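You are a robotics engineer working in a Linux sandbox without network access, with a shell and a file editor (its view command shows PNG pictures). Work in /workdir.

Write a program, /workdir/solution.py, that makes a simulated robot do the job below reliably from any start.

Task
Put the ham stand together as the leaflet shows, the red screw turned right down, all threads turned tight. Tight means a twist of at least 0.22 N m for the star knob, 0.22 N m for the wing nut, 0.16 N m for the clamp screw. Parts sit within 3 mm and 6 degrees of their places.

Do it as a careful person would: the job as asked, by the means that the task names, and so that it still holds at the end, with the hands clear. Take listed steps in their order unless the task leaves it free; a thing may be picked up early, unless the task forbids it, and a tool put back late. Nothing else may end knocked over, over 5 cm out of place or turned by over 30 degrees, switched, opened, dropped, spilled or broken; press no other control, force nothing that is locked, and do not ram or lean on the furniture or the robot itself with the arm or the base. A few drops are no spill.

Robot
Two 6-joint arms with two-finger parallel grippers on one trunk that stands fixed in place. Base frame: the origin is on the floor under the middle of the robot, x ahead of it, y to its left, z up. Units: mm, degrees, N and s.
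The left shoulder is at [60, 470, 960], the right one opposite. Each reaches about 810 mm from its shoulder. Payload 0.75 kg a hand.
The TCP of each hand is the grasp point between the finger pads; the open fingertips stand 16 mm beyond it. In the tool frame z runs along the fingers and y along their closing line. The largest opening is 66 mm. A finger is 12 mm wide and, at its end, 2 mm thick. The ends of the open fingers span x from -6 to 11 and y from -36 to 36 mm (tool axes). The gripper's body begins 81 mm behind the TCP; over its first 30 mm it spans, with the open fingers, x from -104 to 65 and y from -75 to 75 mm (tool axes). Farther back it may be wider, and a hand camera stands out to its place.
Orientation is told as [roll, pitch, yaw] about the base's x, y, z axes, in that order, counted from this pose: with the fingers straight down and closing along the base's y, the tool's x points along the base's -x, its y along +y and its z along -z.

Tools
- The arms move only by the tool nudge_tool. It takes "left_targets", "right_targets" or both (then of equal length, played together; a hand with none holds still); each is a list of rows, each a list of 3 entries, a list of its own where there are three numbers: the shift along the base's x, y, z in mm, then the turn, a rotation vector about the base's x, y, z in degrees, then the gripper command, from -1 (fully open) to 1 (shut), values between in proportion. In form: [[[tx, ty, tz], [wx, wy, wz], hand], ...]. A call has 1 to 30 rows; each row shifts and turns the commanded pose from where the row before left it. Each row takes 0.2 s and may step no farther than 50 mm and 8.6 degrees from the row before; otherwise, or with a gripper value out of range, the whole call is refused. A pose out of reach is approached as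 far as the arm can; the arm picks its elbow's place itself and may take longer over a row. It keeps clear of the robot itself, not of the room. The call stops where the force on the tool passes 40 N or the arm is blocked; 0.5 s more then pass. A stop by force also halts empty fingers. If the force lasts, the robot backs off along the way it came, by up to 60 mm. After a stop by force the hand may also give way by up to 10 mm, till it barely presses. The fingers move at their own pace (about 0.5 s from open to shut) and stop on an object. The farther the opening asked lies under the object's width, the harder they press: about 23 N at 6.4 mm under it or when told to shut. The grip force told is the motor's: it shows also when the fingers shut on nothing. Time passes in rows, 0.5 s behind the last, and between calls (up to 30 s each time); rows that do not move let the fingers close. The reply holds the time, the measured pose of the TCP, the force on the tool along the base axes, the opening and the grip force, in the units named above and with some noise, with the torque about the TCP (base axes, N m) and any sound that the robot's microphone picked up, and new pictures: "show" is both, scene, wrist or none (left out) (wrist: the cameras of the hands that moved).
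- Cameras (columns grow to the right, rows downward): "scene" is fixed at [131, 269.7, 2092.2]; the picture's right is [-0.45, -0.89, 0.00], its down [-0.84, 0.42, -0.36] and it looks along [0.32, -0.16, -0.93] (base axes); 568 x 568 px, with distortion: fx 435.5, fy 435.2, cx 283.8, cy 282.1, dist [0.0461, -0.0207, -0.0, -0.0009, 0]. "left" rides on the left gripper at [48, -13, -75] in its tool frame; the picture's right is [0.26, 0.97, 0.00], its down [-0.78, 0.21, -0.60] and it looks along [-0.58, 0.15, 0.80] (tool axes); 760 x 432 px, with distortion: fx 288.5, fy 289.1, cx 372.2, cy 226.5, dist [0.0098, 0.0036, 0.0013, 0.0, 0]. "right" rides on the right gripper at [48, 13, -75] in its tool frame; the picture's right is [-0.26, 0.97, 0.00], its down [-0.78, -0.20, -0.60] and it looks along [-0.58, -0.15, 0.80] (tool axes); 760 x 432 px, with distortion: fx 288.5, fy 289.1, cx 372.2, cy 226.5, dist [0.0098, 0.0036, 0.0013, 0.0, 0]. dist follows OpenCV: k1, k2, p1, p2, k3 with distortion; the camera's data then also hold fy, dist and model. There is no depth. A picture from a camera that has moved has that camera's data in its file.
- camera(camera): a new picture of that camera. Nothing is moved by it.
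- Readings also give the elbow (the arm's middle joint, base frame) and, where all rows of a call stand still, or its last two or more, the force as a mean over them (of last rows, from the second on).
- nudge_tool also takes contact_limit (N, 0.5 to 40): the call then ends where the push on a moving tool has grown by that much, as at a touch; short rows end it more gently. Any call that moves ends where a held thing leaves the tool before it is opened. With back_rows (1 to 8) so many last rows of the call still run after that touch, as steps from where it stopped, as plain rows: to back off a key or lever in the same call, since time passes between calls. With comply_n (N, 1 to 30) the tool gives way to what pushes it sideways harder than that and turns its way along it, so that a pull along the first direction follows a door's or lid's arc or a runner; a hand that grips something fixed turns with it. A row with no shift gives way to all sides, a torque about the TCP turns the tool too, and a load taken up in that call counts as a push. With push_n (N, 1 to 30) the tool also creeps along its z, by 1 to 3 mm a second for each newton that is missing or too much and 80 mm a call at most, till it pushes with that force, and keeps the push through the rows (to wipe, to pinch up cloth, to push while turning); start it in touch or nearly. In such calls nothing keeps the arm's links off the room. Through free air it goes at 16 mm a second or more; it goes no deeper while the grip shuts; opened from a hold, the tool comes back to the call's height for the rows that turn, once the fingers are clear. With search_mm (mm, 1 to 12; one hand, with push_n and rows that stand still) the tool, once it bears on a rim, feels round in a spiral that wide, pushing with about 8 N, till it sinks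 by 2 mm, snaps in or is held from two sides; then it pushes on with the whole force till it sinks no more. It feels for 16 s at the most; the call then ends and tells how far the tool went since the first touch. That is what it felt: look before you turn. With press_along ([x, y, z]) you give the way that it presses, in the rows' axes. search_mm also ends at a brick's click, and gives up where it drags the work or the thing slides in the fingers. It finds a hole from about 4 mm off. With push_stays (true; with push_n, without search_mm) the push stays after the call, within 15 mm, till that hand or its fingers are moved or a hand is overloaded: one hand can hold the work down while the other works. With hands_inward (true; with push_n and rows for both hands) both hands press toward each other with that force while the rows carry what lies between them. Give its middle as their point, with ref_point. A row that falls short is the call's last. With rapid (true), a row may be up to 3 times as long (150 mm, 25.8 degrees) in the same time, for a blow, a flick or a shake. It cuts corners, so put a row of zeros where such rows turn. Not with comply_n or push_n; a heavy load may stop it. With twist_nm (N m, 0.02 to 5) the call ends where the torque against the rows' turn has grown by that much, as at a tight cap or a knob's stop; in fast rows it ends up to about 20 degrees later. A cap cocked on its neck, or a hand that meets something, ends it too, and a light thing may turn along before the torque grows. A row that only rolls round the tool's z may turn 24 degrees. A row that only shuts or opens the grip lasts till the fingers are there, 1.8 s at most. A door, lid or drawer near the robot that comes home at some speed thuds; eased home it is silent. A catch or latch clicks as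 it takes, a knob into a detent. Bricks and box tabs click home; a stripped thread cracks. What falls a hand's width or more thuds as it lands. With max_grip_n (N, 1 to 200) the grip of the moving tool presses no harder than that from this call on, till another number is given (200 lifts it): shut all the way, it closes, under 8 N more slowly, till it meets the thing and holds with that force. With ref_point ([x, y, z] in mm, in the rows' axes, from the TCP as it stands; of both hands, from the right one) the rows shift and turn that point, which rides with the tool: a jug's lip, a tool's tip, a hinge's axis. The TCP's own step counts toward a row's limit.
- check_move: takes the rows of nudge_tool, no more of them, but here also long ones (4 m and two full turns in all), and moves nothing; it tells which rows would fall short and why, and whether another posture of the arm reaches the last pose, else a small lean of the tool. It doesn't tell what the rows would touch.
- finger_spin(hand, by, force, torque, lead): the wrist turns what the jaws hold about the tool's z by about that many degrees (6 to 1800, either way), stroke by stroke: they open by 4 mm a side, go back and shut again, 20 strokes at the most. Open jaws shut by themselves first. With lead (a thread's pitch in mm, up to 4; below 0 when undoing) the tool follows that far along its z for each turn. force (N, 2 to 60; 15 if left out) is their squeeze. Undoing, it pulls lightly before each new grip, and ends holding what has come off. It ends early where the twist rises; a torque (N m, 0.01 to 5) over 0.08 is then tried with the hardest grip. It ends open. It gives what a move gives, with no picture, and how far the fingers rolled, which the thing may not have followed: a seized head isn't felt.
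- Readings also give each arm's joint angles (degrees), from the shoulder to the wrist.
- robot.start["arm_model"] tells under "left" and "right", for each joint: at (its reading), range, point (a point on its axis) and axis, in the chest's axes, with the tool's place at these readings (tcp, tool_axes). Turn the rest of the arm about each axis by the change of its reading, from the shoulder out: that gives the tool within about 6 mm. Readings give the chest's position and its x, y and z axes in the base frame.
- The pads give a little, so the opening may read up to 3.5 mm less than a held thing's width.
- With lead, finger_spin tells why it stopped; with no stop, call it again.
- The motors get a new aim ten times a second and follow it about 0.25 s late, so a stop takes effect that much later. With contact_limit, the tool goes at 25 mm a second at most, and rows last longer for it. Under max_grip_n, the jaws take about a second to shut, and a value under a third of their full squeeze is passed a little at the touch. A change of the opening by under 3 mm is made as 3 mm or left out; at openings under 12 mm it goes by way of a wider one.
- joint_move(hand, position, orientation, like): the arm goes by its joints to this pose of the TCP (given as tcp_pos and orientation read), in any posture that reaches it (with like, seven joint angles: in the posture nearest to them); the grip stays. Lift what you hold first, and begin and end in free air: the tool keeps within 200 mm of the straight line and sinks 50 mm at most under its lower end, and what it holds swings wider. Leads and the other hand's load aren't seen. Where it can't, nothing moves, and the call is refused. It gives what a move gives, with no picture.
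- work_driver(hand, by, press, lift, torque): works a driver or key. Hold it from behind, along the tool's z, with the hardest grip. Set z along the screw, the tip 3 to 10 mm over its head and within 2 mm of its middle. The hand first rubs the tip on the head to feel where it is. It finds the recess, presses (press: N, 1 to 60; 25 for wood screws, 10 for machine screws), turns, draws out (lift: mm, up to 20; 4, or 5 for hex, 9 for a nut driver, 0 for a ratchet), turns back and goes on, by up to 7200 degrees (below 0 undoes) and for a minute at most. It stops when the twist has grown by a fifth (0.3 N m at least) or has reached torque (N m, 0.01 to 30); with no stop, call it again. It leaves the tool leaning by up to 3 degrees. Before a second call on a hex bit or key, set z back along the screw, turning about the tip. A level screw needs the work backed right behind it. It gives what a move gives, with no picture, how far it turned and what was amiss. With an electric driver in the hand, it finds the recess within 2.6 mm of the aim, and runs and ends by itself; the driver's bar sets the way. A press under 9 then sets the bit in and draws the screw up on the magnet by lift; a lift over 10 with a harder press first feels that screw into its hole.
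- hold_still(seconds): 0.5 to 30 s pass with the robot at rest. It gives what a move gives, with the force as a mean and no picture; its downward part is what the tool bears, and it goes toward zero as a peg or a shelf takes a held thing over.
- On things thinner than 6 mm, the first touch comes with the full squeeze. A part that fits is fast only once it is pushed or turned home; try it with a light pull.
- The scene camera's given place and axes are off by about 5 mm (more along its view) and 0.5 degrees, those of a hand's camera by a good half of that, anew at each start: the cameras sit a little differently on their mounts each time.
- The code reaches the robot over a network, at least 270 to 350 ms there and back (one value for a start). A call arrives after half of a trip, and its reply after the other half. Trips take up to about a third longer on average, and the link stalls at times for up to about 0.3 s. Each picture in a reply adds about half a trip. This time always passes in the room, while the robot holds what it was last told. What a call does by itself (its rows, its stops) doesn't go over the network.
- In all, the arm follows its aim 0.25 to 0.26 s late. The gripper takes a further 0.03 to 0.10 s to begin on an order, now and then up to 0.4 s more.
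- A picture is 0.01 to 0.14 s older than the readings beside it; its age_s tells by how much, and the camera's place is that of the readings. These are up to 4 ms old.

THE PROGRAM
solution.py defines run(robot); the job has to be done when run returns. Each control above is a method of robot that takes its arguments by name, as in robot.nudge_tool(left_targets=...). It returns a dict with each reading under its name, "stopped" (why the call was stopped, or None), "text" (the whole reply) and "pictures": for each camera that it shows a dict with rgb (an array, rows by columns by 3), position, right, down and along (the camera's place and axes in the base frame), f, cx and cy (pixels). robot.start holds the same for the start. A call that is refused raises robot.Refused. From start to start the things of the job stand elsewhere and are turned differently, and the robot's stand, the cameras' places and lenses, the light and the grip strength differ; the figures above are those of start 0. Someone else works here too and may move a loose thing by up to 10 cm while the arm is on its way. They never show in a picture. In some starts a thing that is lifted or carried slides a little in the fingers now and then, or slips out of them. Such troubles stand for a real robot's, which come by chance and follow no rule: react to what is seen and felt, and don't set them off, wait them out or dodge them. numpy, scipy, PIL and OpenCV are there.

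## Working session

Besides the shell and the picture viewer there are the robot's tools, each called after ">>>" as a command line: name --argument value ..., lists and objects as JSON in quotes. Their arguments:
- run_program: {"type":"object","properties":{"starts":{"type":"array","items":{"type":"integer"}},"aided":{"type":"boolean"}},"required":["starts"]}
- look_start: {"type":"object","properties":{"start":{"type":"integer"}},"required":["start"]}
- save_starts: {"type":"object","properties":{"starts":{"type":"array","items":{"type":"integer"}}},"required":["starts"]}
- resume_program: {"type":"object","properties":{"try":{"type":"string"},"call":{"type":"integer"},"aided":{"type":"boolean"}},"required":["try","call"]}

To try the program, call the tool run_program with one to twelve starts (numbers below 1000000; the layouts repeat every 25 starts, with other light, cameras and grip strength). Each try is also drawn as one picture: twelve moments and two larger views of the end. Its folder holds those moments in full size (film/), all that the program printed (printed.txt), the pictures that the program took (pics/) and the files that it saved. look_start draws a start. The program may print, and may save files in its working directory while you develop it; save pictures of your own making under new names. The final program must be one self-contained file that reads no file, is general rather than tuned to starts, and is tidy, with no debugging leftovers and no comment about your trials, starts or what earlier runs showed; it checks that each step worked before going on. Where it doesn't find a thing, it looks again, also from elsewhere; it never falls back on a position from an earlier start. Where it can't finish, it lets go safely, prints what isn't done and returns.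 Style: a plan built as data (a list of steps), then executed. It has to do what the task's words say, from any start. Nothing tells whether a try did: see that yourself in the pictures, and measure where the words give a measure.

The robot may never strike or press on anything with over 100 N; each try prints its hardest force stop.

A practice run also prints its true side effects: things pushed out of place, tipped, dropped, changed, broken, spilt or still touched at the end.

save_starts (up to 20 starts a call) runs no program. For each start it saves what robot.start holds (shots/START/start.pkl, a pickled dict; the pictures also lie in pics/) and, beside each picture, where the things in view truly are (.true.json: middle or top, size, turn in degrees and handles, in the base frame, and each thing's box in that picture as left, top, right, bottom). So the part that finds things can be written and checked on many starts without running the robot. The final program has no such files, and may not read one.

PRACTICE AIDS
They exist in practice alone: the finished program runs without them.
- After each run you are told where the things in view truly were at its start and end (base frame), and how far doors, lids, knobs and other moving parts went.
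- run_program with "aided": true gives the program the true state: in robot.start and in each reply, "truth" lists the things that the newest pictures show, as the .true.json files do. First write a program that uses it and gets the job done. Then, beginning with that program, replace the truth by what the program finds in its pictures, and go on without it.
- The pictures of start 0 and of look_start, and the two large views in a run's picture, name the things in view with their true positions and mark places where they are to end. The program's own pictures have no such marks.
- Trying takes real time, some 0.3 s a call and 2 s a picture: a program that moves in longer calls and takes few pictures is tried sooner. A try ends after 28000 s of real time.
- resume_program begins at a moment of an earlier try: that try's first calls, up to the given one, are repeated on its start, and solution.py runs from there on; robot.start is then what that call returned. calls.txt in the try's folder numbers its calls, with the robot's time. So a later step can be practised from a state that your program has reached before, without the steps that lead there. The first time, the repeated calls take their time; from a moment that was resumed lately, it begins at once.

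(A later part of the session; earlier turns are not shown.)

```bash
cd /workdir && cat src/55_fit.py && cat src/30_arm.py
```

```text
# ---------------------------------------------------------------------------------------------
# Finding things in pictures and fitting their outlines.
# ---------------------------------------------------------------------------------------------
def outline(shape, placement, view, blockers=()):
    """What a view should show of a shape's silhouette and rims: points, pixels, normals, lengths and which are rims."""
    eye = apply(inverse(placement), view.pose[:3, 3])
    edges, rims = shape.edges, shape.rims
    edges = edges[(edges[:, 6:9] @ eye + edges[:, 9] > 0) != (edges[:, 10:13] @ eye + edges[:, 13] > 0)]
    rims = rims[np.sum(unit(eye - rims[:, :3]) * rims[:, 9:], 1) > 0.35]
    points, stretch = np.vstack([edges[:, :3], rims[:, :3]]), np.vstack([edges[:, 3:6], rims[:, 3:6]])
    is_rim = np.arange(len(points)) >= len(edges)
    out = unit(np.cross(points - eye, stretch))
    out *= np.sign(np.sum(out * np.vstack([edges[:, 6:9] + edges[:, 10:13], rims[:, 6:9]]), 1))[:, None]
    distance = norm(points - eye, axis=1)
    own = shape.hit(eye, unit(points + out * (distance * ~is_rim / view.focus[0])[:, None] - eye))
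    points, ahead, beside = (apply(placement, points + step) for step in (0, stretch, out))
    shown = np.where(is_rim, own > distance - 1, own == np.inf) & view.shows(points)
    for other, place in blockers:
        back = inverse(place)
        origin, rays = apply(back, view.pose[:3, 3]), unit(points - view.pose[:3, 3]) @ back[:3, :3].T
        near = shown & (norm(other.middle - origin) ** 2 - (rays @ (other.middle - origin)) ** 2 < other.radius ** 2)
        if near.any():
            shown[near] = other.hit(origin, rays[near]) > distance[near] - 2
    pixels, ahead, beside = view.project(np.array([points, ahead, beside])[:, shown])
    normals = unit((ahead - pixels)[:, ::-1] * (1, -1))
    normals *= np.sign(np.sum(normals * (beside - pixels), 1))[:, None]
    return points[shown], pixels, normals, norm(ahead - pixels, axis=1), is_rim[shown]


def misfits(model, placement, views, reach, blockers, sharp=False):
    """For each bit of outline: its point, the way out, how far out its border lies (mm), its trust, length and blur."""
    rows = [np.zeros((0, 10))]
    for view, (label, shape) in itertools.product(views, model.items()):
        others = [(other, placement) for other in model.values() if other is not shape]
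        points, pixels, normals, length, is_rim = outline(shape, placement, view, [*blockers, *others])
        if len(points):
            local = view.local(points)
            pixel = local[:, 2] / view.focus[0]
            offset, trust = (view.edge if sharp else view.border)(label, pixels, normals, is_rim, np.maximum(reach / pixel, 2.5))
            out = np.c_[normals, -np.sum(normals * local[:, :2], 1) / local[:, 2]] @ view.pose[:3, :3].T
            rows.append(np.c_[points, out, offset * pixel, trust, length * pixel, np.hypot(0.2, 0.5 * pixel)])
    return np.vstack(rows)


def sinkings(shape, placement):
    """Rows like those of misfits for the corners of a shape that lie under the ground."""
    corners = apply(placement, shape.corners)
    depth = ground().height(corners[:, None] + box((-3, 3), (-3, 3), (0,))).min(1) - corners[:, 2]
    under = (depth > 0.2) & (SOCKETS.distance(corners) > 4)
    return np.array([np.r_[corner, EZ, min(down, 2), 1, 60 / under.sum(), 0.4]
                     for corner, down in zip(corners[under], depth[under])]).reshape(-1, 10)


@dataclass
class Fit:
    pose: np.ndarray
    share: float        # how much of the outline lies on a border in the pictures
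    length: float       # mm of outline in sight
    overlap: float = 0  # how far the silhouette and the patch with its label are the same

    @property
    def score(self):
        return (self.share + 2 * self.overlap) / 3


def refine(model, placement, views, spread, reaches=(8, 4, 2, 1.2, 1.2), blockers=(), axes=np.eye(3), grounded=False, sharp=False):
    """Moves a model (shapes by label) onto the pictures; spread is how far it may shift and turn along the axes."""
    start, shape = placement, next(iter(model.values()))
    prior = block_diag(axes, axes) @ np.diag(np.asarray(spread, float) ** -2) @ block_diag(axes, axes).T
    for reach in reaches:
        seen, centre = misfits(model, placement, views, reach, blockers, sharp), apply(placement, shape.middle)
        rows = np.vstack([seen, sinkings(shape, placement)]) if grounded else seen
        slope = np.c_[rows[:, 3:6], np.radians(np.cross(rows[:, :3] - centre, rows[:, 3:6]))]
        offset, trust, length, blur = rows[:, 6:].T
        gone = np.r_[centre - apply(start, shape.middle), turn_vector(placement[:3, :3] @ start[:3, :3].T)]
        step = np.zeros(6)
        for tolerance in (1.5, 0.7, 0.4, 0.3):
            scale = np.maximum(tolerance * reach, 1.5 * blur)
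            weight = trust * length / 10 / blur ** 2 / (1 + ((offset - slope @ step) / scale) ** 2)
            step = np.linalg.solve(slope.T @ (slope * weight[:, None]) + prior, slope.T @ (weight * offset) - prior @ gone)
        placement = shifted(about(centre, step[3:]) @ placement, step[:3])
    fitting, worth = (row[:len(seen)] for row in (trust / (1 + ((offset - slope @ step) / (2.5 * blur)) ** 4), length / blur))
    return Fit(placement, fitting @ worth / (worth.sum() + 1e-9), length[:len(seen)].sum())


def coverage(kind, placements, view, centre, blockers):
    """For poses of a part about a point: the areas in a view where it is and shows, is and fails to show, and shows besides."""
    shape, eye = PARTS[kind], view.pose[:3, 3]
    across = np.linalg.svd((centre - eye)[None])[2][1:]
    grid = centre + 1.3 * shape.radius * np.moveaxis(np.mgrid[-1:1:36j, -1:1:36j], 0, -1).reshape(-1, 2) @ across
    grid = grid[view.shows(grid) & (norm(grid - centre, axis=1) < 1.3 * shape.radius)]
    if not len(grid):
        return np.zeros((len(placements), 3))

    def depths(other, place):
        return other.hit(apply(inverse(place), eye), unit(grid - eye) @ place[:3, :3])

    own, *bare = (view.chance(label, view.project(grid)[None])[0] for label in (kind, 'nothing', 'board', 'leaflet'))
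    hidden = np.min([depths(*blocker) for blocker in blockers] + [np.full(len(grid), 1e6)], axis=0)
    claimed = np.any([depths(other, place) < np.inf for other, place in blockers if other is shape], axis=0)
    covers = np.array([depths(shape, placement) < hidden + 2 for placement in placements])
    return np.c_[covers @ own, covers @ (0.4 * (1 - own) + 0.6 * sum(bare)), ~covers @ (own * ~claimed)]


def judge(kind, fits, views, blockers, centre=None):
    """Some fits of one part, the best first."""
    centre = apply(fits[0].pose, PARTS[kind].middle) if centre is None else centre
    areas = sum(coverage(kind, [fit.pose for fit in fits], view, centre, blockers) for view in views)
    for fit, area in zip(fits, areas):
        fit.overlap = area[0] / (area.sum() + 5)
    return sorted(fits, key=lambda fit: -fit.score)


def presence(kind, placement, view, blockers):
    """How much of what a view should show of a part has its label; 1 if it should show next to nothing."""
    there, missing, _ = coverage(kind, [placement], view, apply(placement, PARTS[kind].middle), blockers)[0]
    return there / (there + missing) if there + missing > 12 else 1.0


def hulls(views):
    """For each kind of part the points over the counter that the views see as such, with their votes."""
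    grid = np.hstack([np.mgrid[-140:290:5, -720:720:5, 3:90:6].reshape(3, -1),
                      np.mgrid[-80:80:5, -200:200:5, 93:230:6].reshape(3, -1)]).T.astype(np.float32)
    votes, sights = np.zeros((len(grid), len(PARTS)), np.float32), np.zeros(len(grid), np.uint8)
    for view in views:
        local = view.local(grid)
        cells = np.nonzero((local[:, 2] > 20) & (norm(local, axis=1) < 750) & (abs(local[:, 0]) < 1.5 * local[:, 2]))[0]
        pixels = view.pixels(local[cells])
        clear = view.is_clear(pixels)
        cells, (column, row) = cells[clear], (pixels[clear] / 2).astype(int).T
        bare = sum(view.labels[label] / np.float32(255) for label in ('nothing', 'board', 'leaflet'))
        evidence = np.dstack([view.labels[kind] / np.float32(255) - 0.4 * bare - 0.05 for kind in PARTS])
        votes[cells] += evidence[row, column] * np.minimum(350 / local[cells, 2:], 1.5)
        sights[cells] += 1
    votes[sights < 2] = 0
    return {kind: (grid[own > 0.2], own[own > 0.2]) for kind, own in zip(PARTS, votes.T)}


def best_views(views, point, count):
    """The nearest views that show a point, from as many sides as may be."""
    views, chosen = [view for view in views if view.shows(point + box((-8, 8), (-8, 8), (0,))).sum() > 1], []
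    while views and len(chosen) < count:
        def worth(view):
            sight = point - view.pose[:3, 3]
            return min([angle(sight, point - other.pose[:3, 3]) for other in chosen] + [35]) / norm(sight) ** 2
        chosen.append(max(views, key=worth))
        views.remove(chosen[-1])
    return chosen


def identify(kind, centre, views, blockers):
    """The pose of a part whose bulk lies about a point, whichever way up it is."""
    shape, model, loose = PARTS[kind], {kind: PARTS[kind]}, (15, 15, 15, 25, 25, 25)
    views = best_views(views, centre, 6)
    if not views:
        return Fit(pose(centre), 0, 0)
    guesses = [pose(centre - rotation @ shape.bulk, rotation) for rotation in attitudes(kind, LIES[kind], 30)]
    guesses = [shifted(guess, -min(ground().clearance(guess[None], shape.corners)[0], 0) * EZ) for guess in guesses]
    fits = [refine(model, guess, views[:3], loose, (12, 8, 5, 3), blockers, grounded=True) for guess in guesses]
    fits = [refine(model, fit.pose, views, loose, (5, 3, 2, 1.2, 1.2), blockers, grounded=True)
            for fit in judge(kind, fits, views, blockers, centre)[:5]]
    return judge(kind, fits, views, blockers)[0]


def likeliest(shape, points, votes):
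    """The middle of the strongest cluster of votes."""
    centre = max(points[np.argsort(-votes)[:200]], key=lambda point: votes ** 2 @ (norm(points - point, axis=1) < 12))
    for reach in (1.5, 1.2, 1.0):
        near = norm(points - centre, axis=1) < reach * shape.radius
        centre = np.average(points[near], axis=0, weights=votes[near] ** 3 + 1e-9)
    return centre


def find_leaflet(views):
    """The pose of the leaflet's stand behind the board."""
    views = sorted(views, key=lambda view: -view.labels['leaflet'].sum(dtype=int))[:8]
    fits = [refine({'leaflet': LEAFLET}, pose((260, y, 0)), views, (40, 60, 0.1, 0.01, 0.01, 10), (50, 30, 16, 8, 4))
            for y in (-190, -120)]
    return max(fits, key=lambda fit: fit.share).pose


# ---------------------------------------------------------------------------------------------
# The arms. Joint angles are degrees, poses here are told from the shoulder.
# ---------------------------------------------------------------------------------------------
ELBOW_OUT, UPPER_ARM, FOREARM, HAND = 60.0, 300.0, 300.0, 199.8
SHOULDERS = {'left': np.array([60.0, 470.0, 960.0]), 'right': np.array([60.0, -470.0, 960.0])}
JOINT_LOW = np.array([-170, -95, 24, -165, 12, -168.0])
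JOINT_HIGH = np.array([170, 67, 160, 165, 123, 168.0])
FINGERS_DOWN = np.diag([-1.0, 1.0, -1.0])
EASY_REACH = 592.0      # from the shoulder to the wrist
WIDEST = 66.0
COUNTER = 900.0
LEVEL = np.diag([1, 1, 0.12])       # weights under which the height hardly counts


class Trouble(Exception):
    """Something did not come out as it should."""


class Stopped(Trouble):
    """The robot ended a move early."""

    @property
    def is_slip(self):
        return 'left the tool' in str(self)

    @property
    def is_twist(self):
        return 'torque grew' in str(self)


class NoWay(Trouble):
    """Something stands between the arm and its goal."""


class Lost(Trouble):
    """A part is not where it was thought to be."""


class GiveUp(Exception):
    """Further tries are of no use."""


def hinge(axis, degrees):
    """Rotation matrices about the base's y (axis 1) or z (axis 2) for an array of angles."""
    c, s = np.cos(np.radians(degrees)), np.sin(np.radians(degrees))
    i, j = (axis + 1) % 3, (axis + 2) % 3
    matrix = np.zeros(np.shape(degrees) + (3, 3))
    matrix[..., axis, axis], matrix[..., i, i], matrix[..., j, j] = 1, c, c
    matrix[..., i, j], matrix[..., j, i] = -s, s
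    return matrix


def links(joints):
    """The elbow's and the wrist's place and the tool's rotation."""
    q = np.moveaxis(np.asarray(joints, float), -1, 0)
    upper = hinge(2, q[0]) @ hinge(1, q[1])
    fore = upper @ hinge(1, q[2])
    elbow = upper @ np.array([ELBOW_OUT, 0, UPPER_ARM])
    return elbow, elbow + FOREARM * fore[..., 2], fore @ hinge(2, q[3]) @ hinge(1, q[4]) @ hinge(2, q[5])


def forward(joints):
    _, wrist, rotation = links(joints)
    tool = np.zeros(wrist.shape[:-1] + (4, 4))
    tool[..., :3, :3], tool[..., :3, 3], tool[..., 3, 3] = rotation, wrist + HAND * rotation[..., 2], 1
    return tool


def backward(tool):
    """The joint angles for tool poses, elbow up; out of reach, the elbow's angle is below its range."""
    wrist = tool[..., :3, 3] - HAND * tool[..., :3, 2]
    upper, lead = np.hypot(ELBOW_OUT, UPPER_ARM), np.arctan2(ELBOW_OUT, UPPER_ARM)
    bend = np.arccos(np.clip((np.sum(wrist ** 2, -1) - upper ** 2 - FOREARM ** 2) / (2 * upper * FOREARM), -1, 1))
    waist = np.degrees(np.arctan2(wrist[..., 1], wrist[..., 0]))
    shoulder = np.degrees(np.arctan2(np.hypot(wrist[..., 0], wrist[..., 1]), wrist[..., 2]) - lead
                          - np.arctan2(FOREARM * np.sin(bend), upper + FOREARM * np.cos(bend)))
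    elbow = np.degrees(bend + lead)
    w = np.swapaxes(hinge(2, waist) @ hinge(1, shoulder + elbow), -1, -2) @ tool[..., :3, :3]
    hand = np.degrees([np.arctan2(w[..., 1, 2], w[..., 0, 2]), np.arccos(np.clip(w[..., 2, 2], -1, 1)),
                       np.arctan2(w[..., 2, 1], -w[..., 2, 0])])
    return np.stack([waist, shoulder, elbow, *hand], -1)


def leeway(joints):
    """How many degrees the joint that is nearest to the end of its working range has left."""
    return np.minimum(joints - JOINT_LOW, JOINT_HIGH - joints).min(-1)


def strain(joints):
    """How bad postures are: near the end of a joint's range, and stretched out, where the arm is least steady."""
    spare = np.stack([leeway(joints) / 4, (joints[..., 2] - JOINT_LOW[2]) / 12])
    return np.where(spare[0] > 0, 2.5 * np.exp(-abs(spare)).sum(0), np.inf)


def aim(bearing, tilt, roll=0.0):
    """The tool's rotation with the fingers leaning out of the vertical toward a bearing."""
    return hinge(2, bearing) @ hinge(1, -np.asarray(tilt)) @ FINGERS_DOWN @ hinge(2, -np.asarray(roll))


def droop(joints):
    """How far the soft joints give way to the arm's weight, and the friction that holds each back."""
    elbow, wrist, rotation = links(joints)
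    q = np.moveaxis(np.asarray(joints, float), -1, 0)
    hand, fore = wrist + HAND / 2 * rotation[..., 2], (elbow + wrist) / 2
    upper = 0.4 * elbow + 0.7 * fore + 0.9 * hand
    lower = 0.7 * fore + 0.9 * hand - 1.6 * elbow
    outward = hinge(2, q[0])[..., 0]
    shoulder, bend, none = np.sum(upper * outward, -1) / 102, np.sum(lower * outward, -1) / 102, 0 * q[0]
    pitch_axis = (hinge(2, q[0]) @ hinge(1, q[1] + q[2]) @ hinge(2, q[3]))[..., 1]
    load = np.cross(hand - wrist, -EZ) * 0.9 / 102
    sag = [none, 0.16 * shoulder, 0.17 * bend, 0.8 * np.sum(load * unit(wrist - elbow), -1),
           0.3 * np.sum(load * pitch_axis, -1), none]
    friction = [none + 0.28, 0.15 + 0.06 * abs(shoulder), none + 0.45, none + 0.13, none + 0.11, none + 0.22]
    return np.stack(sag, -1), np.stack(friction, -1)


class Arm:
    """One arm: its readings, its calibration and the rows that move it."""

    def __init__(self, robot, side):
        self.robot, self.side = robot, side
        self.read(robot.start)
        self.base = pose(SHOULDERS[side])       # the shoulder in the world
        self.offsets = np.zeros(6)              # true joint angles less their readings
        self.given_mount = inverse(forward(self.joints)) @ self.camera_pose(robot.start['pictures'][side])
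        self.mount = self.given_mount           # the camera in the tool's frame
        self.way = np.zeros(6)                  # the way that each joint has last moved
        self.aimed = self.joints - 0.75 * droop(self.joints)[0]
        self.width = self.opening
        self.hand = 1 if side == 'left' else -1
        self.parked = backward(pose([190, 0, 200], aim(0, 0))) + 60 * self.hand * np.eye(6)[0]

    def read(self, reply):
        side = self.side
        rotation = Rotation.from_euler('xyz', reply[side + '_orientation'], degrees=True).as_matrix()
        self.joints = backward(pose(reply[side + '_tcp_pos'] - SHOULDERS[side], rotation @ FINGERS_DOWN))
        self.opening = reply[side + '_opening']
        self.force, self.torque = np.array(reply[side + '_ft_force']), np.array(reply[side + '_wrist_torque'])

    def camera_pose(self, picture):
        return shifted(picture_pose(picture), -SHOULDERS[self.side])

    def place(self, joints):
        """Where the tool truly is at these readings."""
        return self.base @ forward(joints + self.offsets)

    def solve(self, tool):
        return backward(inverse(self.base) @ tool) - self.offsets

    @property
    def tool(self):
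        return self.place(self.joints)

    def send(self, aims, wait=False, **options):
        """Commands joint angles as rows, after waiting for the fingers if told so."""
        last, grip = forward(self.aimed), float(np.clip(1 - 2 * self.width / WIDEST, -1, 1))
        rows = [[[0, 0, 0], [0, 0, 0], grip]] * wait
        for joints in aims:
            goal = forward(joints)
            shift, spin = goal[:3, 3] - last[:3, 3], turn_vector(goal[:3, :3] @ last[:3, :3].T)
            count = int(max(norm(shift) / 49, norm(spin) / 8.5)) + 1
            rows += [[(shift / count).tolist(), (spin / count).tolist(), grip]] * count
            last, self.aimed = goal, joints
        for first in range(0, len(rows), 30):
            reply = self.robot.nudge_tool(**{self.side + '_targets': rows[first:first + 30]}, **options)
            self.read(reply)
            if reply['stopped']:
                self.way[:] = 0
                self.anchor()
                raise Stopped(reply['stopped'])

    def anchor(self):
        """In free air: takes the readings as the result of what was last commanded."""
        sag, friction = droop(self.joints)
        self.aimed = self.joints - sag + friction * self.way

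    def follow(self, path, free=True, **options):
        """Goes along joint angles, leading each joint by its sag and its friction."""
        path, reached, ways = np.asarray(path), self.joints.copy(), []
        for joints in path:
            moves = abs(joints - reached) > 0.08
            self.way[moves], reached[moves] = np.sign(joints - reached)[moves], joints[moves]
            ways.append(self.way.copy())
        sag, friction = droop(path)
        self.send(path - sag + friction * ways, **options)
        if free:
            self.anchor()

    def travel(self, stops):
        """Goes by the joints through some postures, easing off at the end."""
        path = [self.joints]
        for stop in stops:
            start = path[-1]
            count = int(max(norm((forward(stop) - forward(start))[:3, 3]) / 40, norm(stop - start) / 11)) + 1
            path += [start + (stop - start) * k / count for k in range(1, count + 1)]
        ending = [path[-2] + (path[-1] - path[-2]) * share for share in (0.6, 0.9, 1.0)]
        self.follow(path[1:-1] + ending)

    def slide(self, goal, pace=12.0, **options):
        """Moves the tool straight to a pose, so many mm a row."""
        start = self.tool
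        spin = norm(turn_vector(goal[:3, :3] @ start[:3, :3].T))
        count = int(max(norm(goal[:3, 3] - start[:3, 3]) / pace, spin / 6)) + 1
        shares = np.r_[np.arange(1, count), count - 0.3, count] / count
        self.follow(self.solve(np.array([blend(start, goal, share) for share in shares])), **options)

    def fix(self, joints, points, goals, weights, first=3):
        """Joint angles, changed from the wrist or the elbow on, that bring some points of the tool nearest to their goals."""
        movable = np.eye(6)[first:]
        placed = carry(self.place(joints + np.r_[np.zeros((1, 6)), 0.1 * movable]), points) @ weights
        slope = (placed[1:] - placed[0]).reshape(len(movable), -1) / 0.1
        step = np.linalg.solve(slope @ slope.T + 0.1 * np.eye(len(movable)), slope @ (goals @ weights - placed[0]).ravel())
        return joints + step @ movable

    def nudged(self, joints, points, offset):
        """Joint angles in which the wrist has taken some points of the tool aside."""
        return self.fix(joints, points, apply(self.place(joints), points) + offset, LEVEL)

    def trim(self, goal, points, weights, tolerance):
        """Makes up for what friction has left undone, with the finest joints that can; tells what is left."""
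        goals, resisted = apply(goal, points), np.zeros(3)

        def miss(joints):
            return norm((apply(self.place(joints), points) - goals) @ weights, axis=1).max()

        for coarse in (True, True, True, True, False, False, False):
            wrist, elbow = (self.fix(self.joints, points, goals, weights, first) for first in (3, 2))
            fine = [joints for joints in (wrist, elbow) if miss(joints) < tolerance and abs(joints - self.joints).max() < 3]
            if miss(self.joints) > tolerance and (coarse or miss(self.joints) > miss(wrist) + tolerance / 2):
                self.follow([(*fine, self.solve(goal))[0] if coarse else wrist])
                resisted += np.mean(goals - apply(self.tool, points), axis=0) * (coarse and not fine)
            if norm(resisted) > 13:
                break
        return miss(self.joints)

    def relax(self):
        """Takes the push off what the hand touches."""
        self.way[:] = 0
        self.follow([self.joints], free=False)

    def grip(self, width):
        self.width = width
        self.send([], wait=True)

    def look(self, held_width=0.0):
        """A view from the hand; a held thing spreads the fingers a little more than they read."""
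        picture = self.robot.camera(camera=self.side)['pictures'][self.side]
        joints = backward(self.camera_pose(picture) @ inverse(self.given_mount))
        return View(picture, self, joints, np.clip(held_width - 0.5, self.opening, self.opening + 4))
```

```bash
cd /workdir && grep -n "lenien" src/*.py | head -20 && sed -n '/^class Room/,$p' src/35_room.py && sed -n '/^def pick_risk/,$p' src/65_grasps.py && cat th.py && cat mk.sh && nproc
```

```text
src/35_room.py:119:        self.leniency = 0
src/35_room.py:121:    def lenient(self):
src/35_room.py:124:        room.leniency = 1.2
src/35_room.py:139:                risk[some] += np.where(room > least - self.leniency, weight * np.exp(-np.maximum(room, 0) / fade), np.inf)
src/60_routes.py:11:def route(arm, relief, goal, points, leniency=0):
src/60_routes.py:34:        return start == stop or np.all(relief.room_for(arm, path, points) >= np.minimum(wanted, 14 * care) - leniency)
src/65_grasps.py:286:        risk, falls = seat_risk(self.room.lenient(), arm, poses @ hold, pinch.opening, self.step.depth, self.step.free_fall)
src/70_bench.py:98:                stops = route(arm, relief, arm.parked, finger_skin(arm.opening), leniency=6)
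class Room:
    """The ground, which the fingertips may come close to, and the things on it, which they should not."""

    def __init__(self, solids, shunned=()):
        self.things, self.shunned = Relief(solids, furnishings()), shunned      # tool poses that have brought no luck
        self.whole = Relief([], ground())
        np.maximum(self.whole.top, self.things.top, out=self.whole.top)
        self.leniency = 0

    def lenient(self):
        """The same room for a hand that is committed to its hold, and may brush things."""
        room = copy.copy(self)
        room.leniency = 1.2
        return room

    def risk(self, arm, tools, opening):
        """How bad each of these tool poses is: infinite if out of reach or in touch with something."""
        joints, points = arm.solve(tools), finger_skin(opening)
        risk = strain(joints)
        for other in self.shunned:
            risk += 4 * np.exp(-np.sum(((tools - other) / (0.45, 0.45, 0.45, 15)) ** 2, axis=(1, 2)))
        for measure, least, weight, fade in ((lambda some: ground().clearance(tools[some], points), 0.8, 3, 1.5),
                                             (lambda some: self.whole.room_for(arm, joints[some]), 0, 5, 3),
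                                             (lambda some: self.things.clearance(tools[some], points), 0.8, 10, 2.5)):
            some = np.isfinite(risk)
            if some.any():
                room = measure(some)
                risk[some] += np.where(room > least - self.leniency, weight * np.exp(-np.maximum(room, 0) / fade), np.inf)
        return risk

    def risk_along(self, arm, stages, opening):
        """The worst risk that each of some tools meets in going through stages."""
        risk = np.zeros(len(stages[0]))
        for tools in stages:
            risk[leeway(arm.solve(tools)) <= 0] = np.inf
        for tools in stages:
            some = np.isfinite(risk)
            risk[some] = np.maximum(risk[some], self.risk(arm, tools[some], opening))
        return risk
def pick_risk(room, arm, tools, opening):
    return room.risk_along(arm, [tools, backed(tools, 15), backed(tools, 40), shifted(tools, 30 * EZ)], opening)


def seat_risk(room, arm, tools, opening, depth, free_fall):
    """For tools that hold a part where it is to rest: the risk of bringing it there, and how far above they let go."""
    falls = [fall for fall in (0, 3, 6, 10, 16, 25, 35, 50, 65) if fall <= free_fall]
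    above = np.arange(depth + HOVER, falls[-1], -25)
    risk, best = room.risk_along(arm, [shifted(tools, up * EZ) for up in above], opening), np.full(len(tools), np.inf)
    heights = np.zeros(len(tools))
    for fall in reversed(falls):
        some, there = np.isfinite(risk), shifted(tools, fall * EZ)
        risk[some] = np.maximum(risk[some], room.risk(arm, there[some], opening))
        total = risk + 0.5 * fall ** 0.5
        better = total < best
        total[better] += room.risk(arm, backed(there[better], 35), opening) / 2
        better = total < best
        best[better], heights[better] = total[better], fall
    return best, heights


def rough_risk(room, arm, tools, opening):
    """A quick guess at pick_risk for open ground."""
    risk = np.maximum(strain(arm.solve(tools)), strain(arm.solve(shifted(tools, 30 * EZ))))
    for relief, points, least, weight, fade in ((ground(), np.vstack(fingers(opening)), 0.9, 3, 1.5),
                                                (room.whole, np.vstack(HAND_BODY), 6, 15, 4),
                                                (room.things, ROUGH_SKIN, 9, 25, 4)):
        some = np.isfinite(risk)
        clearance = relief.clearance(tools[some], points)
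        risk[some] += np.where(clearance > least, weight * np.exp(-abs(clearance) / fade), np.inf)
    return risk


@dataclass
class Pick:
    cost: float
    arm: Arm
    grasp: Grasp
    tool: np.ndarray
    opening: float
    pose: np.ndarray        # the part's, as the twin that the grasp is meant for


@dataclass
class Drop:
    cost: float
    pose: np.ndarray        # where the part touches down
    fall: float             # how far above that it is let go
    rest: np.ndarray        # where it comes to rest
    is_seat: bool = False


class Planner:
    """Weighs the ways to bring one kind of part into the seat of a step."""

    def __init__(self, arms, room, step, seat):
        self.arms, self.room, self.step, self.seat = arms, room, step, seat
        self.grasps, self.twins, self.checked = grasps(step.kind), twins(step.kind), set()
        self.penalty = np.array([grasp.penalty for grasp in self.grasps])
        self.turns = np.array([spun(EZ, yaw) for yaw in range(0, 360, 15)]) if step.twist else self.twins
        self.seating = self.table(seat, lambda *how: seat_risk(*how, step.depth, step.free_fall)[0], self.turns).min(-1)
        self.seating += [grasp.pinch.off_seat for grasp in self.grasps]

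    def table(self, placement, risk_of, turns, narrower=0):
        """Risks by arm, grasp and turn of a part that lies so."""
        tools = squared(self.step.kind, placement) @ turns @ np.array([[grasp.hold] for grasp in self.grasps])
        openings = np.array([[grasp.pinch.opening] for grasp in self.grasps]) - narrower
        risks = np.full((len(self.arms), *tools.shape[:2]), np.inf)
        for (k, arm), opening in itertools.product(enumerate(self.arms), np.unique(openings)):
            some = (tools[..., 2, 2] < 0.05) & (openings == opening)
            if some.any():
                risks[k][some] = risk_of(self.room, arm, tools[some], opening)
        return risks

    @cached_property
    def spots(self):
        """Free places on flat ground, well apart; a shallow seat can be bridged."""
        radius, found = PARTS[self.step.kind].radius, []
        for spot in np.array(SPOTS + [(-15, RECESS_Y - 15, DECK)] * self.step.shallow, float):
            flat = np.ptp(ground().height(spot + lathe([(0.55 * radius, 0)]))) < 1
            if flat and self.are_free(shifted(self.rests, spot)).mean() > 0.3 and all(norm(spot - other) > 70 for other in found):
                found.append(spot)
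        return found

    @cached_property
    def rests(self):
        kind = self.step.kind
        return np.array([resting(kind, rotation) for rotation in attitudes(kind, RESTS.get(kind, [UP]), 20)])

    def are_free(self, poses):
        points = PARTS[self.step.kind].skin
        return (self.room.things.clearance(poses, points) > 10) & (ground().clearance(poses, points) > -1)

    @cached_property
    def placements(self):
        """Poses in which the part can rest on free, flat ground."""
        return [placement for spot in self.spots for placement in shifted(self.rests, spot)[self.are_free(shifted(self.rests, spot))]]

    def ways_via(self, placement, risk_of):
        """The risks, by arm and grasp, of putting the part down so and of taking it from there."""
        turns, penalties = releases(self.step.kind, placement[2, 2] > 0.99)
        risks = self.table(placement, risk_of, turns, BRUSH * (penalties > 0)) + penalties
        return risks.min(-1), risks[..., penalties == 0].min(-1)

    @cached_property
    def via(self):
        """The ways by all placements; they are guesses until a chain leads there."""
        return np.stack([self.ways_via(placement, rough_risk) for placement in self.placements], -1)

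    def onward(self, entry):
        """What it costs to go on from each placement; entry() tells what it costs to get there."""
        while True:
            (putting, taking), held = self.via, self.seating
            for _ in range(4):
                going = (taking + (self.penalty + held)[..., None]).reshape(-1, len(self.placements))
                lying = REGRASP + going.min(0)
                held = np.minimum(self.seating, (putting + lying).min(-1))
            chain = [np.argmin(entry() + lying)]
            for _ in range(3):
                grip = np.unravel_index(going[:, chain[-1]].argmin(), held.shape)
                if held[grip] < self.seating[grip]:
                    chain.append(np.argmin(putting[grip] + lying))
            if self.checked.issuperset(chain):
                return lying
            for k in set(chain) - self.checked:
                self.via[..., k] = self.ways_via(self.placements[k], pick_risk)
                self.checked.add(k)

    def square_pick(self, placement, risk_of, narrower, extra):
        picking = self.table(placement, risk_of, self.twins, narrower) + self.penalty[:, None] + extra
        costs = picking + np.minimum(self.seating[..., None], HAPHAZARD)
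        if costs.min() > picking.min() + self.seating.min() + REGRASP and self.placements:
            lying = self.onward(lambda: (picking.min(-1)[..., None] + self.via[0]).min((0, 1)))
            costs = np.minimum(costs, picking + (self.via[0] + lying).min(-1)[..., None])
        arm, k, twin = np.unravel_index(costs.argmin(), costs.shape)
        grasp, taken = self.grasps[k], squared(self.step.kind, placement) @ self.twins[twin]
        return Pick(costs.min(), self.arms[arm], grasp, taken @ grasp.hold, grasp.pinch.opening - narrower, taken)

    def pick(self, placement):
        """How best to take a part that lies so: squarely, else with barely open jaws, else askew for them to square it."""
        shape, best = PARTS[self.step.kind], self.square_pick(placement, pick_risk, 0, 0)

        def skew_risk(room, arm, tools, opening):
            risk, jaws = pick_risk(room, arm, tools, opening), Shape(fingers(opening))
            for k in np.nonzero(np.isfinite(risk))[0]:
                part = apply(inverse(tools[k]) @ placement, shape.skin)
                risk[k] += 0 if min(jaws.distance(part + back * EZ).min() for back in (0, 12)) > 1.5 else np.inf
            return risk

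        for skew in sorted(SKEWS, key=norm):
            narrower, extra = (0, 4 + norm(skew) / 3) if skew.any() else (6, 3)
            if best.cost > self.seating.min() + REGRASP * (1 + skew.any()) + extra:
                skewed = about(apply(placement, shape.bulk), placement[:3, :3] @ skew) @ placement
                other = self.square_pick(skewed, skew_risk, narrower, extra)
                if other.cost < best.cost:
                    best, other.pose = other, placement @ inverse(skewed) @ other.pose
        return best

    def drop(self, arm, hold, pinch, may_seat):
        """Where best to bring a part that is held so: into its seat, or to a place where it can be taken anew."""
        kind, poses = self.step.kind, self.seat @ self.turns
        risk, falls = seat_risk(self.room.lenient(), arm, poses @ hold, pinch.opening, self.step.depth, self.step.free_fall)
        k = risk.argmin()
        best = Drop(risk[k] + pinch.off_seat if may_seat else np.inf, poses[k], falls[k], poses[k], True)
        if best.cost > self.seating.min() + REGRASP and self.placements:
            ways = [releases(kind, placement[2, 2] > 0.99) for placement in self.placements]
            poses = np.vstack([squared(kind, placement) @ turns for placement, (turns, _) in zip(self.placements, ways)])
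            places = np.repeat(np.arange(len(ways)), [len(turns) for turns, _ in ways])
            risk, falls = np.concatenate([penalties for _, penalties in ways]).astype(float), np.zeros(len(poses))
            for some, opening, free_fall in ((risk == 0, pinch.opening, 6), (risk > 0, pinch.opening - BRUSH, 0)):
                more, falls[some] = seat_risk(self.room, arm, poses[some] @ hold, opening, 0, free_fall)
                risk[some] += more
            risk += self.onward(lambda: np.array([risk[places == k].min() for k in range(len(ways))]))[places]
            k = risk.argmin()
            best = min(best, Drop(risk[k], poses[k], falls[k], self.placements[places[k]]), key=lambda drop: drop.cost)
        return best if best.cost < HAPHAZARD else min(best, self.dump(arm, hold, pinch), key=lambda drop: drop.cost)

    def dump(self, arm, hold, pinch):
        """A way to put the part down as it comes, as near to its seat and as little tipped as may be."""
        kind = self.step.kind
        rotations = [aim(*how) @ hold[:3, :3].T for how in itertools.product(range(0, 360, 30), range(-60, 61, 15), (0, 45, 90, -45))]
        poses = np.array([shifted(resting(kind, rotation), spot) for spot in self.spots or SPOTS for rotation in rotations])
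        risk, falls = seat_risk(self.room, arm, poses @ hold, pinch.opening, 0, 16)
        tipped = np.min([angle(poses[:, 2, :3], (twin @ np.r_[up, 0])[:3]) for up in RESTS.get(kind, [UP]) for twin in self.twins], axis=0)
        risk += HAPHAZARD + tipped / 8 + norm((poses - self.seat)[:, :3, 3], axis=1) / 60 + 30 * ~self.are_free(poses)
        k = risk.argmin()
        return Drop(risk[k], poses[k], falls[k], poses[k])
# candidates of Held.check on recorded views -> cand.pkl
from dev import *
cv2.setNumThreads(1); out=[]
def mk(s):
    b=Bench.__new__(Bench); b.parts=[Part(k,T,se) for k,T,se,i in s['parts']]; b.board=s['board']; b.scenery=s['scenery']; b.shunned=[]; return b
if __name__=='__main__':
  for run,cut in (('025_start147',999),('025_start140',999),('025_start138',999),('025_start146',999),('025_start141',118),('025_start132',400)):
    R=rec(run)
    for s in R['shots'][:cut]:
        if not s['tag'].startswith('check') or not s['held']: continue
        i,hold,pinch=s['held']; b=mk(s); part=b.parts[[p[3] for p in s['parts']].index(i)]; kind=part.kind
        if s['opening']<pinch['width']-7 or s['opening']<.7: continue
        v=shot(run,R,s['no']); tool=v.tool; part.pose=tool@inverse(hold); WB=R['WB']+((17,7,0) if run[-3:]=='132' and s['no']>106 else 0)
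        C=[np.array(t['centre'])-WB for t in s['truth'] if KIND.get(t['name'])==kind]
        if not C: continue
        c=min(C,key=lambda c:norm(c-part.centre)); e0=norm(c-part.centre)
        if e0>45 or e0<2.5 and s['no']%3: continue
        bl=b.blockers(part.centre,part); b.expect(kind,[v])
        fitted=lambda h,sp,re,sharp=True:refine({kind:part.shape},tool@inverse(h),[v],sp,re,bl,tool[:3,:3]@SIGHT_AXES,sharp=sharp)
        down=unit(-tool[2,:3]*(1,0,1))
        sl=[hold@pose(-x) for x in (0*down,4*EX,-4*EX,5*down,11*down,19*down,-8*down,-20*down)]+[hold@about(PADS.mean(0),a*d*EY) for d in (8,18,32,55) for a in (-1,1)]
        sl=[hold]+[inverse(fitted(x,(4,.5,2,1.5,8,1.5),re,sh).pose)@tool for x in sl for re,sh in (((4,2.5,1.5),True),((8,5,3,2),False))]
        fits=[fitted(h,(.7,.3,.3,.7,1.2,.7),(1.8,1.2,.9)) for h in sl]; judge(kind,fits,[v],bl,part.centre)
        out.append(dict(run=run,no=s['no'],kind=kind,e0=e0,rows=np.array([(f.share,f.overlap,Held.slid(None,h,hold),norm(apply(f.pose,part.shape.middle)-c)) for f,h in zip(fits,sl)])))
    pickle.dump(out,open('cand.pkl','wb')); print(run,len(out),flush=True)
cd /workdir && python build.py 'src/*.py' dev_log.py dev_run.py "$@" cfg.py >/dev/null && python -c "import ast;ast.parse(open('solution.py').read())" && echo built
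2
```

```bash
cd /workdir && ls && ls dev* 2>/dev/null | head && ls runs 2>/dev/null | tail -5
```

```text
align.py
ba.py
boards.json
build.py
cal0.pkl
cal0.py
calall.log
calall.py
calls.py
cand.pkl
cfg.py
cfg_usual.py
cj.py
cloud.npy
data
dev.py
dev_aid.py
dev_arm.py
dev_log.py
dev_run.py
diag1.py
diag2.py
dims.py
dis.pkl
e1.py
e2.py
e3.py
e_a.py
e_b.py
e_bias.py
e_fork.py
e_thr.py
e_thr2.py
ed.py
exp1.py
export.py
finger.py
fitkin.py
hand1.pkl
hand1.py
hand2.pkl
hand2.py
hand3.py
hand4.py
jd.py
jd2.py
jd3.py
keep.txt
la.log
lab1.py
lab2.py
lab25.log
lab3.py
lab_a.log
lab_b.log
label.py
lag.py
lay.pkl
lay.py
lb.log
lib0.py
meas.py
mk.sh
n_tmp.pkl
net1.pkl
net2.pkl
net2.pkl.ema
net2_0.pkl
net3.pkl
net3.pkl.ema
net3b.pkl
net4.pkl
net4.pkl.ema
net4a.ema
net4a.pkl
net5.pkl
net5.pkl.ema
net5a.ema
net5a.pkl
net6.pkl
net6.pkl.ema
net6a.ema
net7.log
net7.pkl
net7.pkl.ema
ortho.pkl
ortho.py
pics
q.py
relab.sh
runs
shots
slides.py
solution.py
src
src_014
src_023
src_025
src_026
start0
stiff.py
t.py
t1.py
t2.py
t3.py
ta.log
tab.py
tab2.py
tb.log
tbord.py
tc.log
td.log
th.py
tmin.py
tn1.py
top.py
tp1.txt
tp2.txt
tper.py
tplan.log
tplan.py
tq.py
tq2.py
train.py
train1.log
train2.log
train3.log
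train4.log
train5.log
train6.log
ts.py
tseg.py
tthr.py
tvis.py
tw.py
v1.py
v2.py
v3.py
v4.py
v5.py
v6.py
view
vs.py
vw.py
vw2.py
widen.py
dev.py
dev_aid.py
dev_arm.py
dev_log.py
dev_run.py
026_start216
027_start307
027_start313
027_start319
027_start321
```

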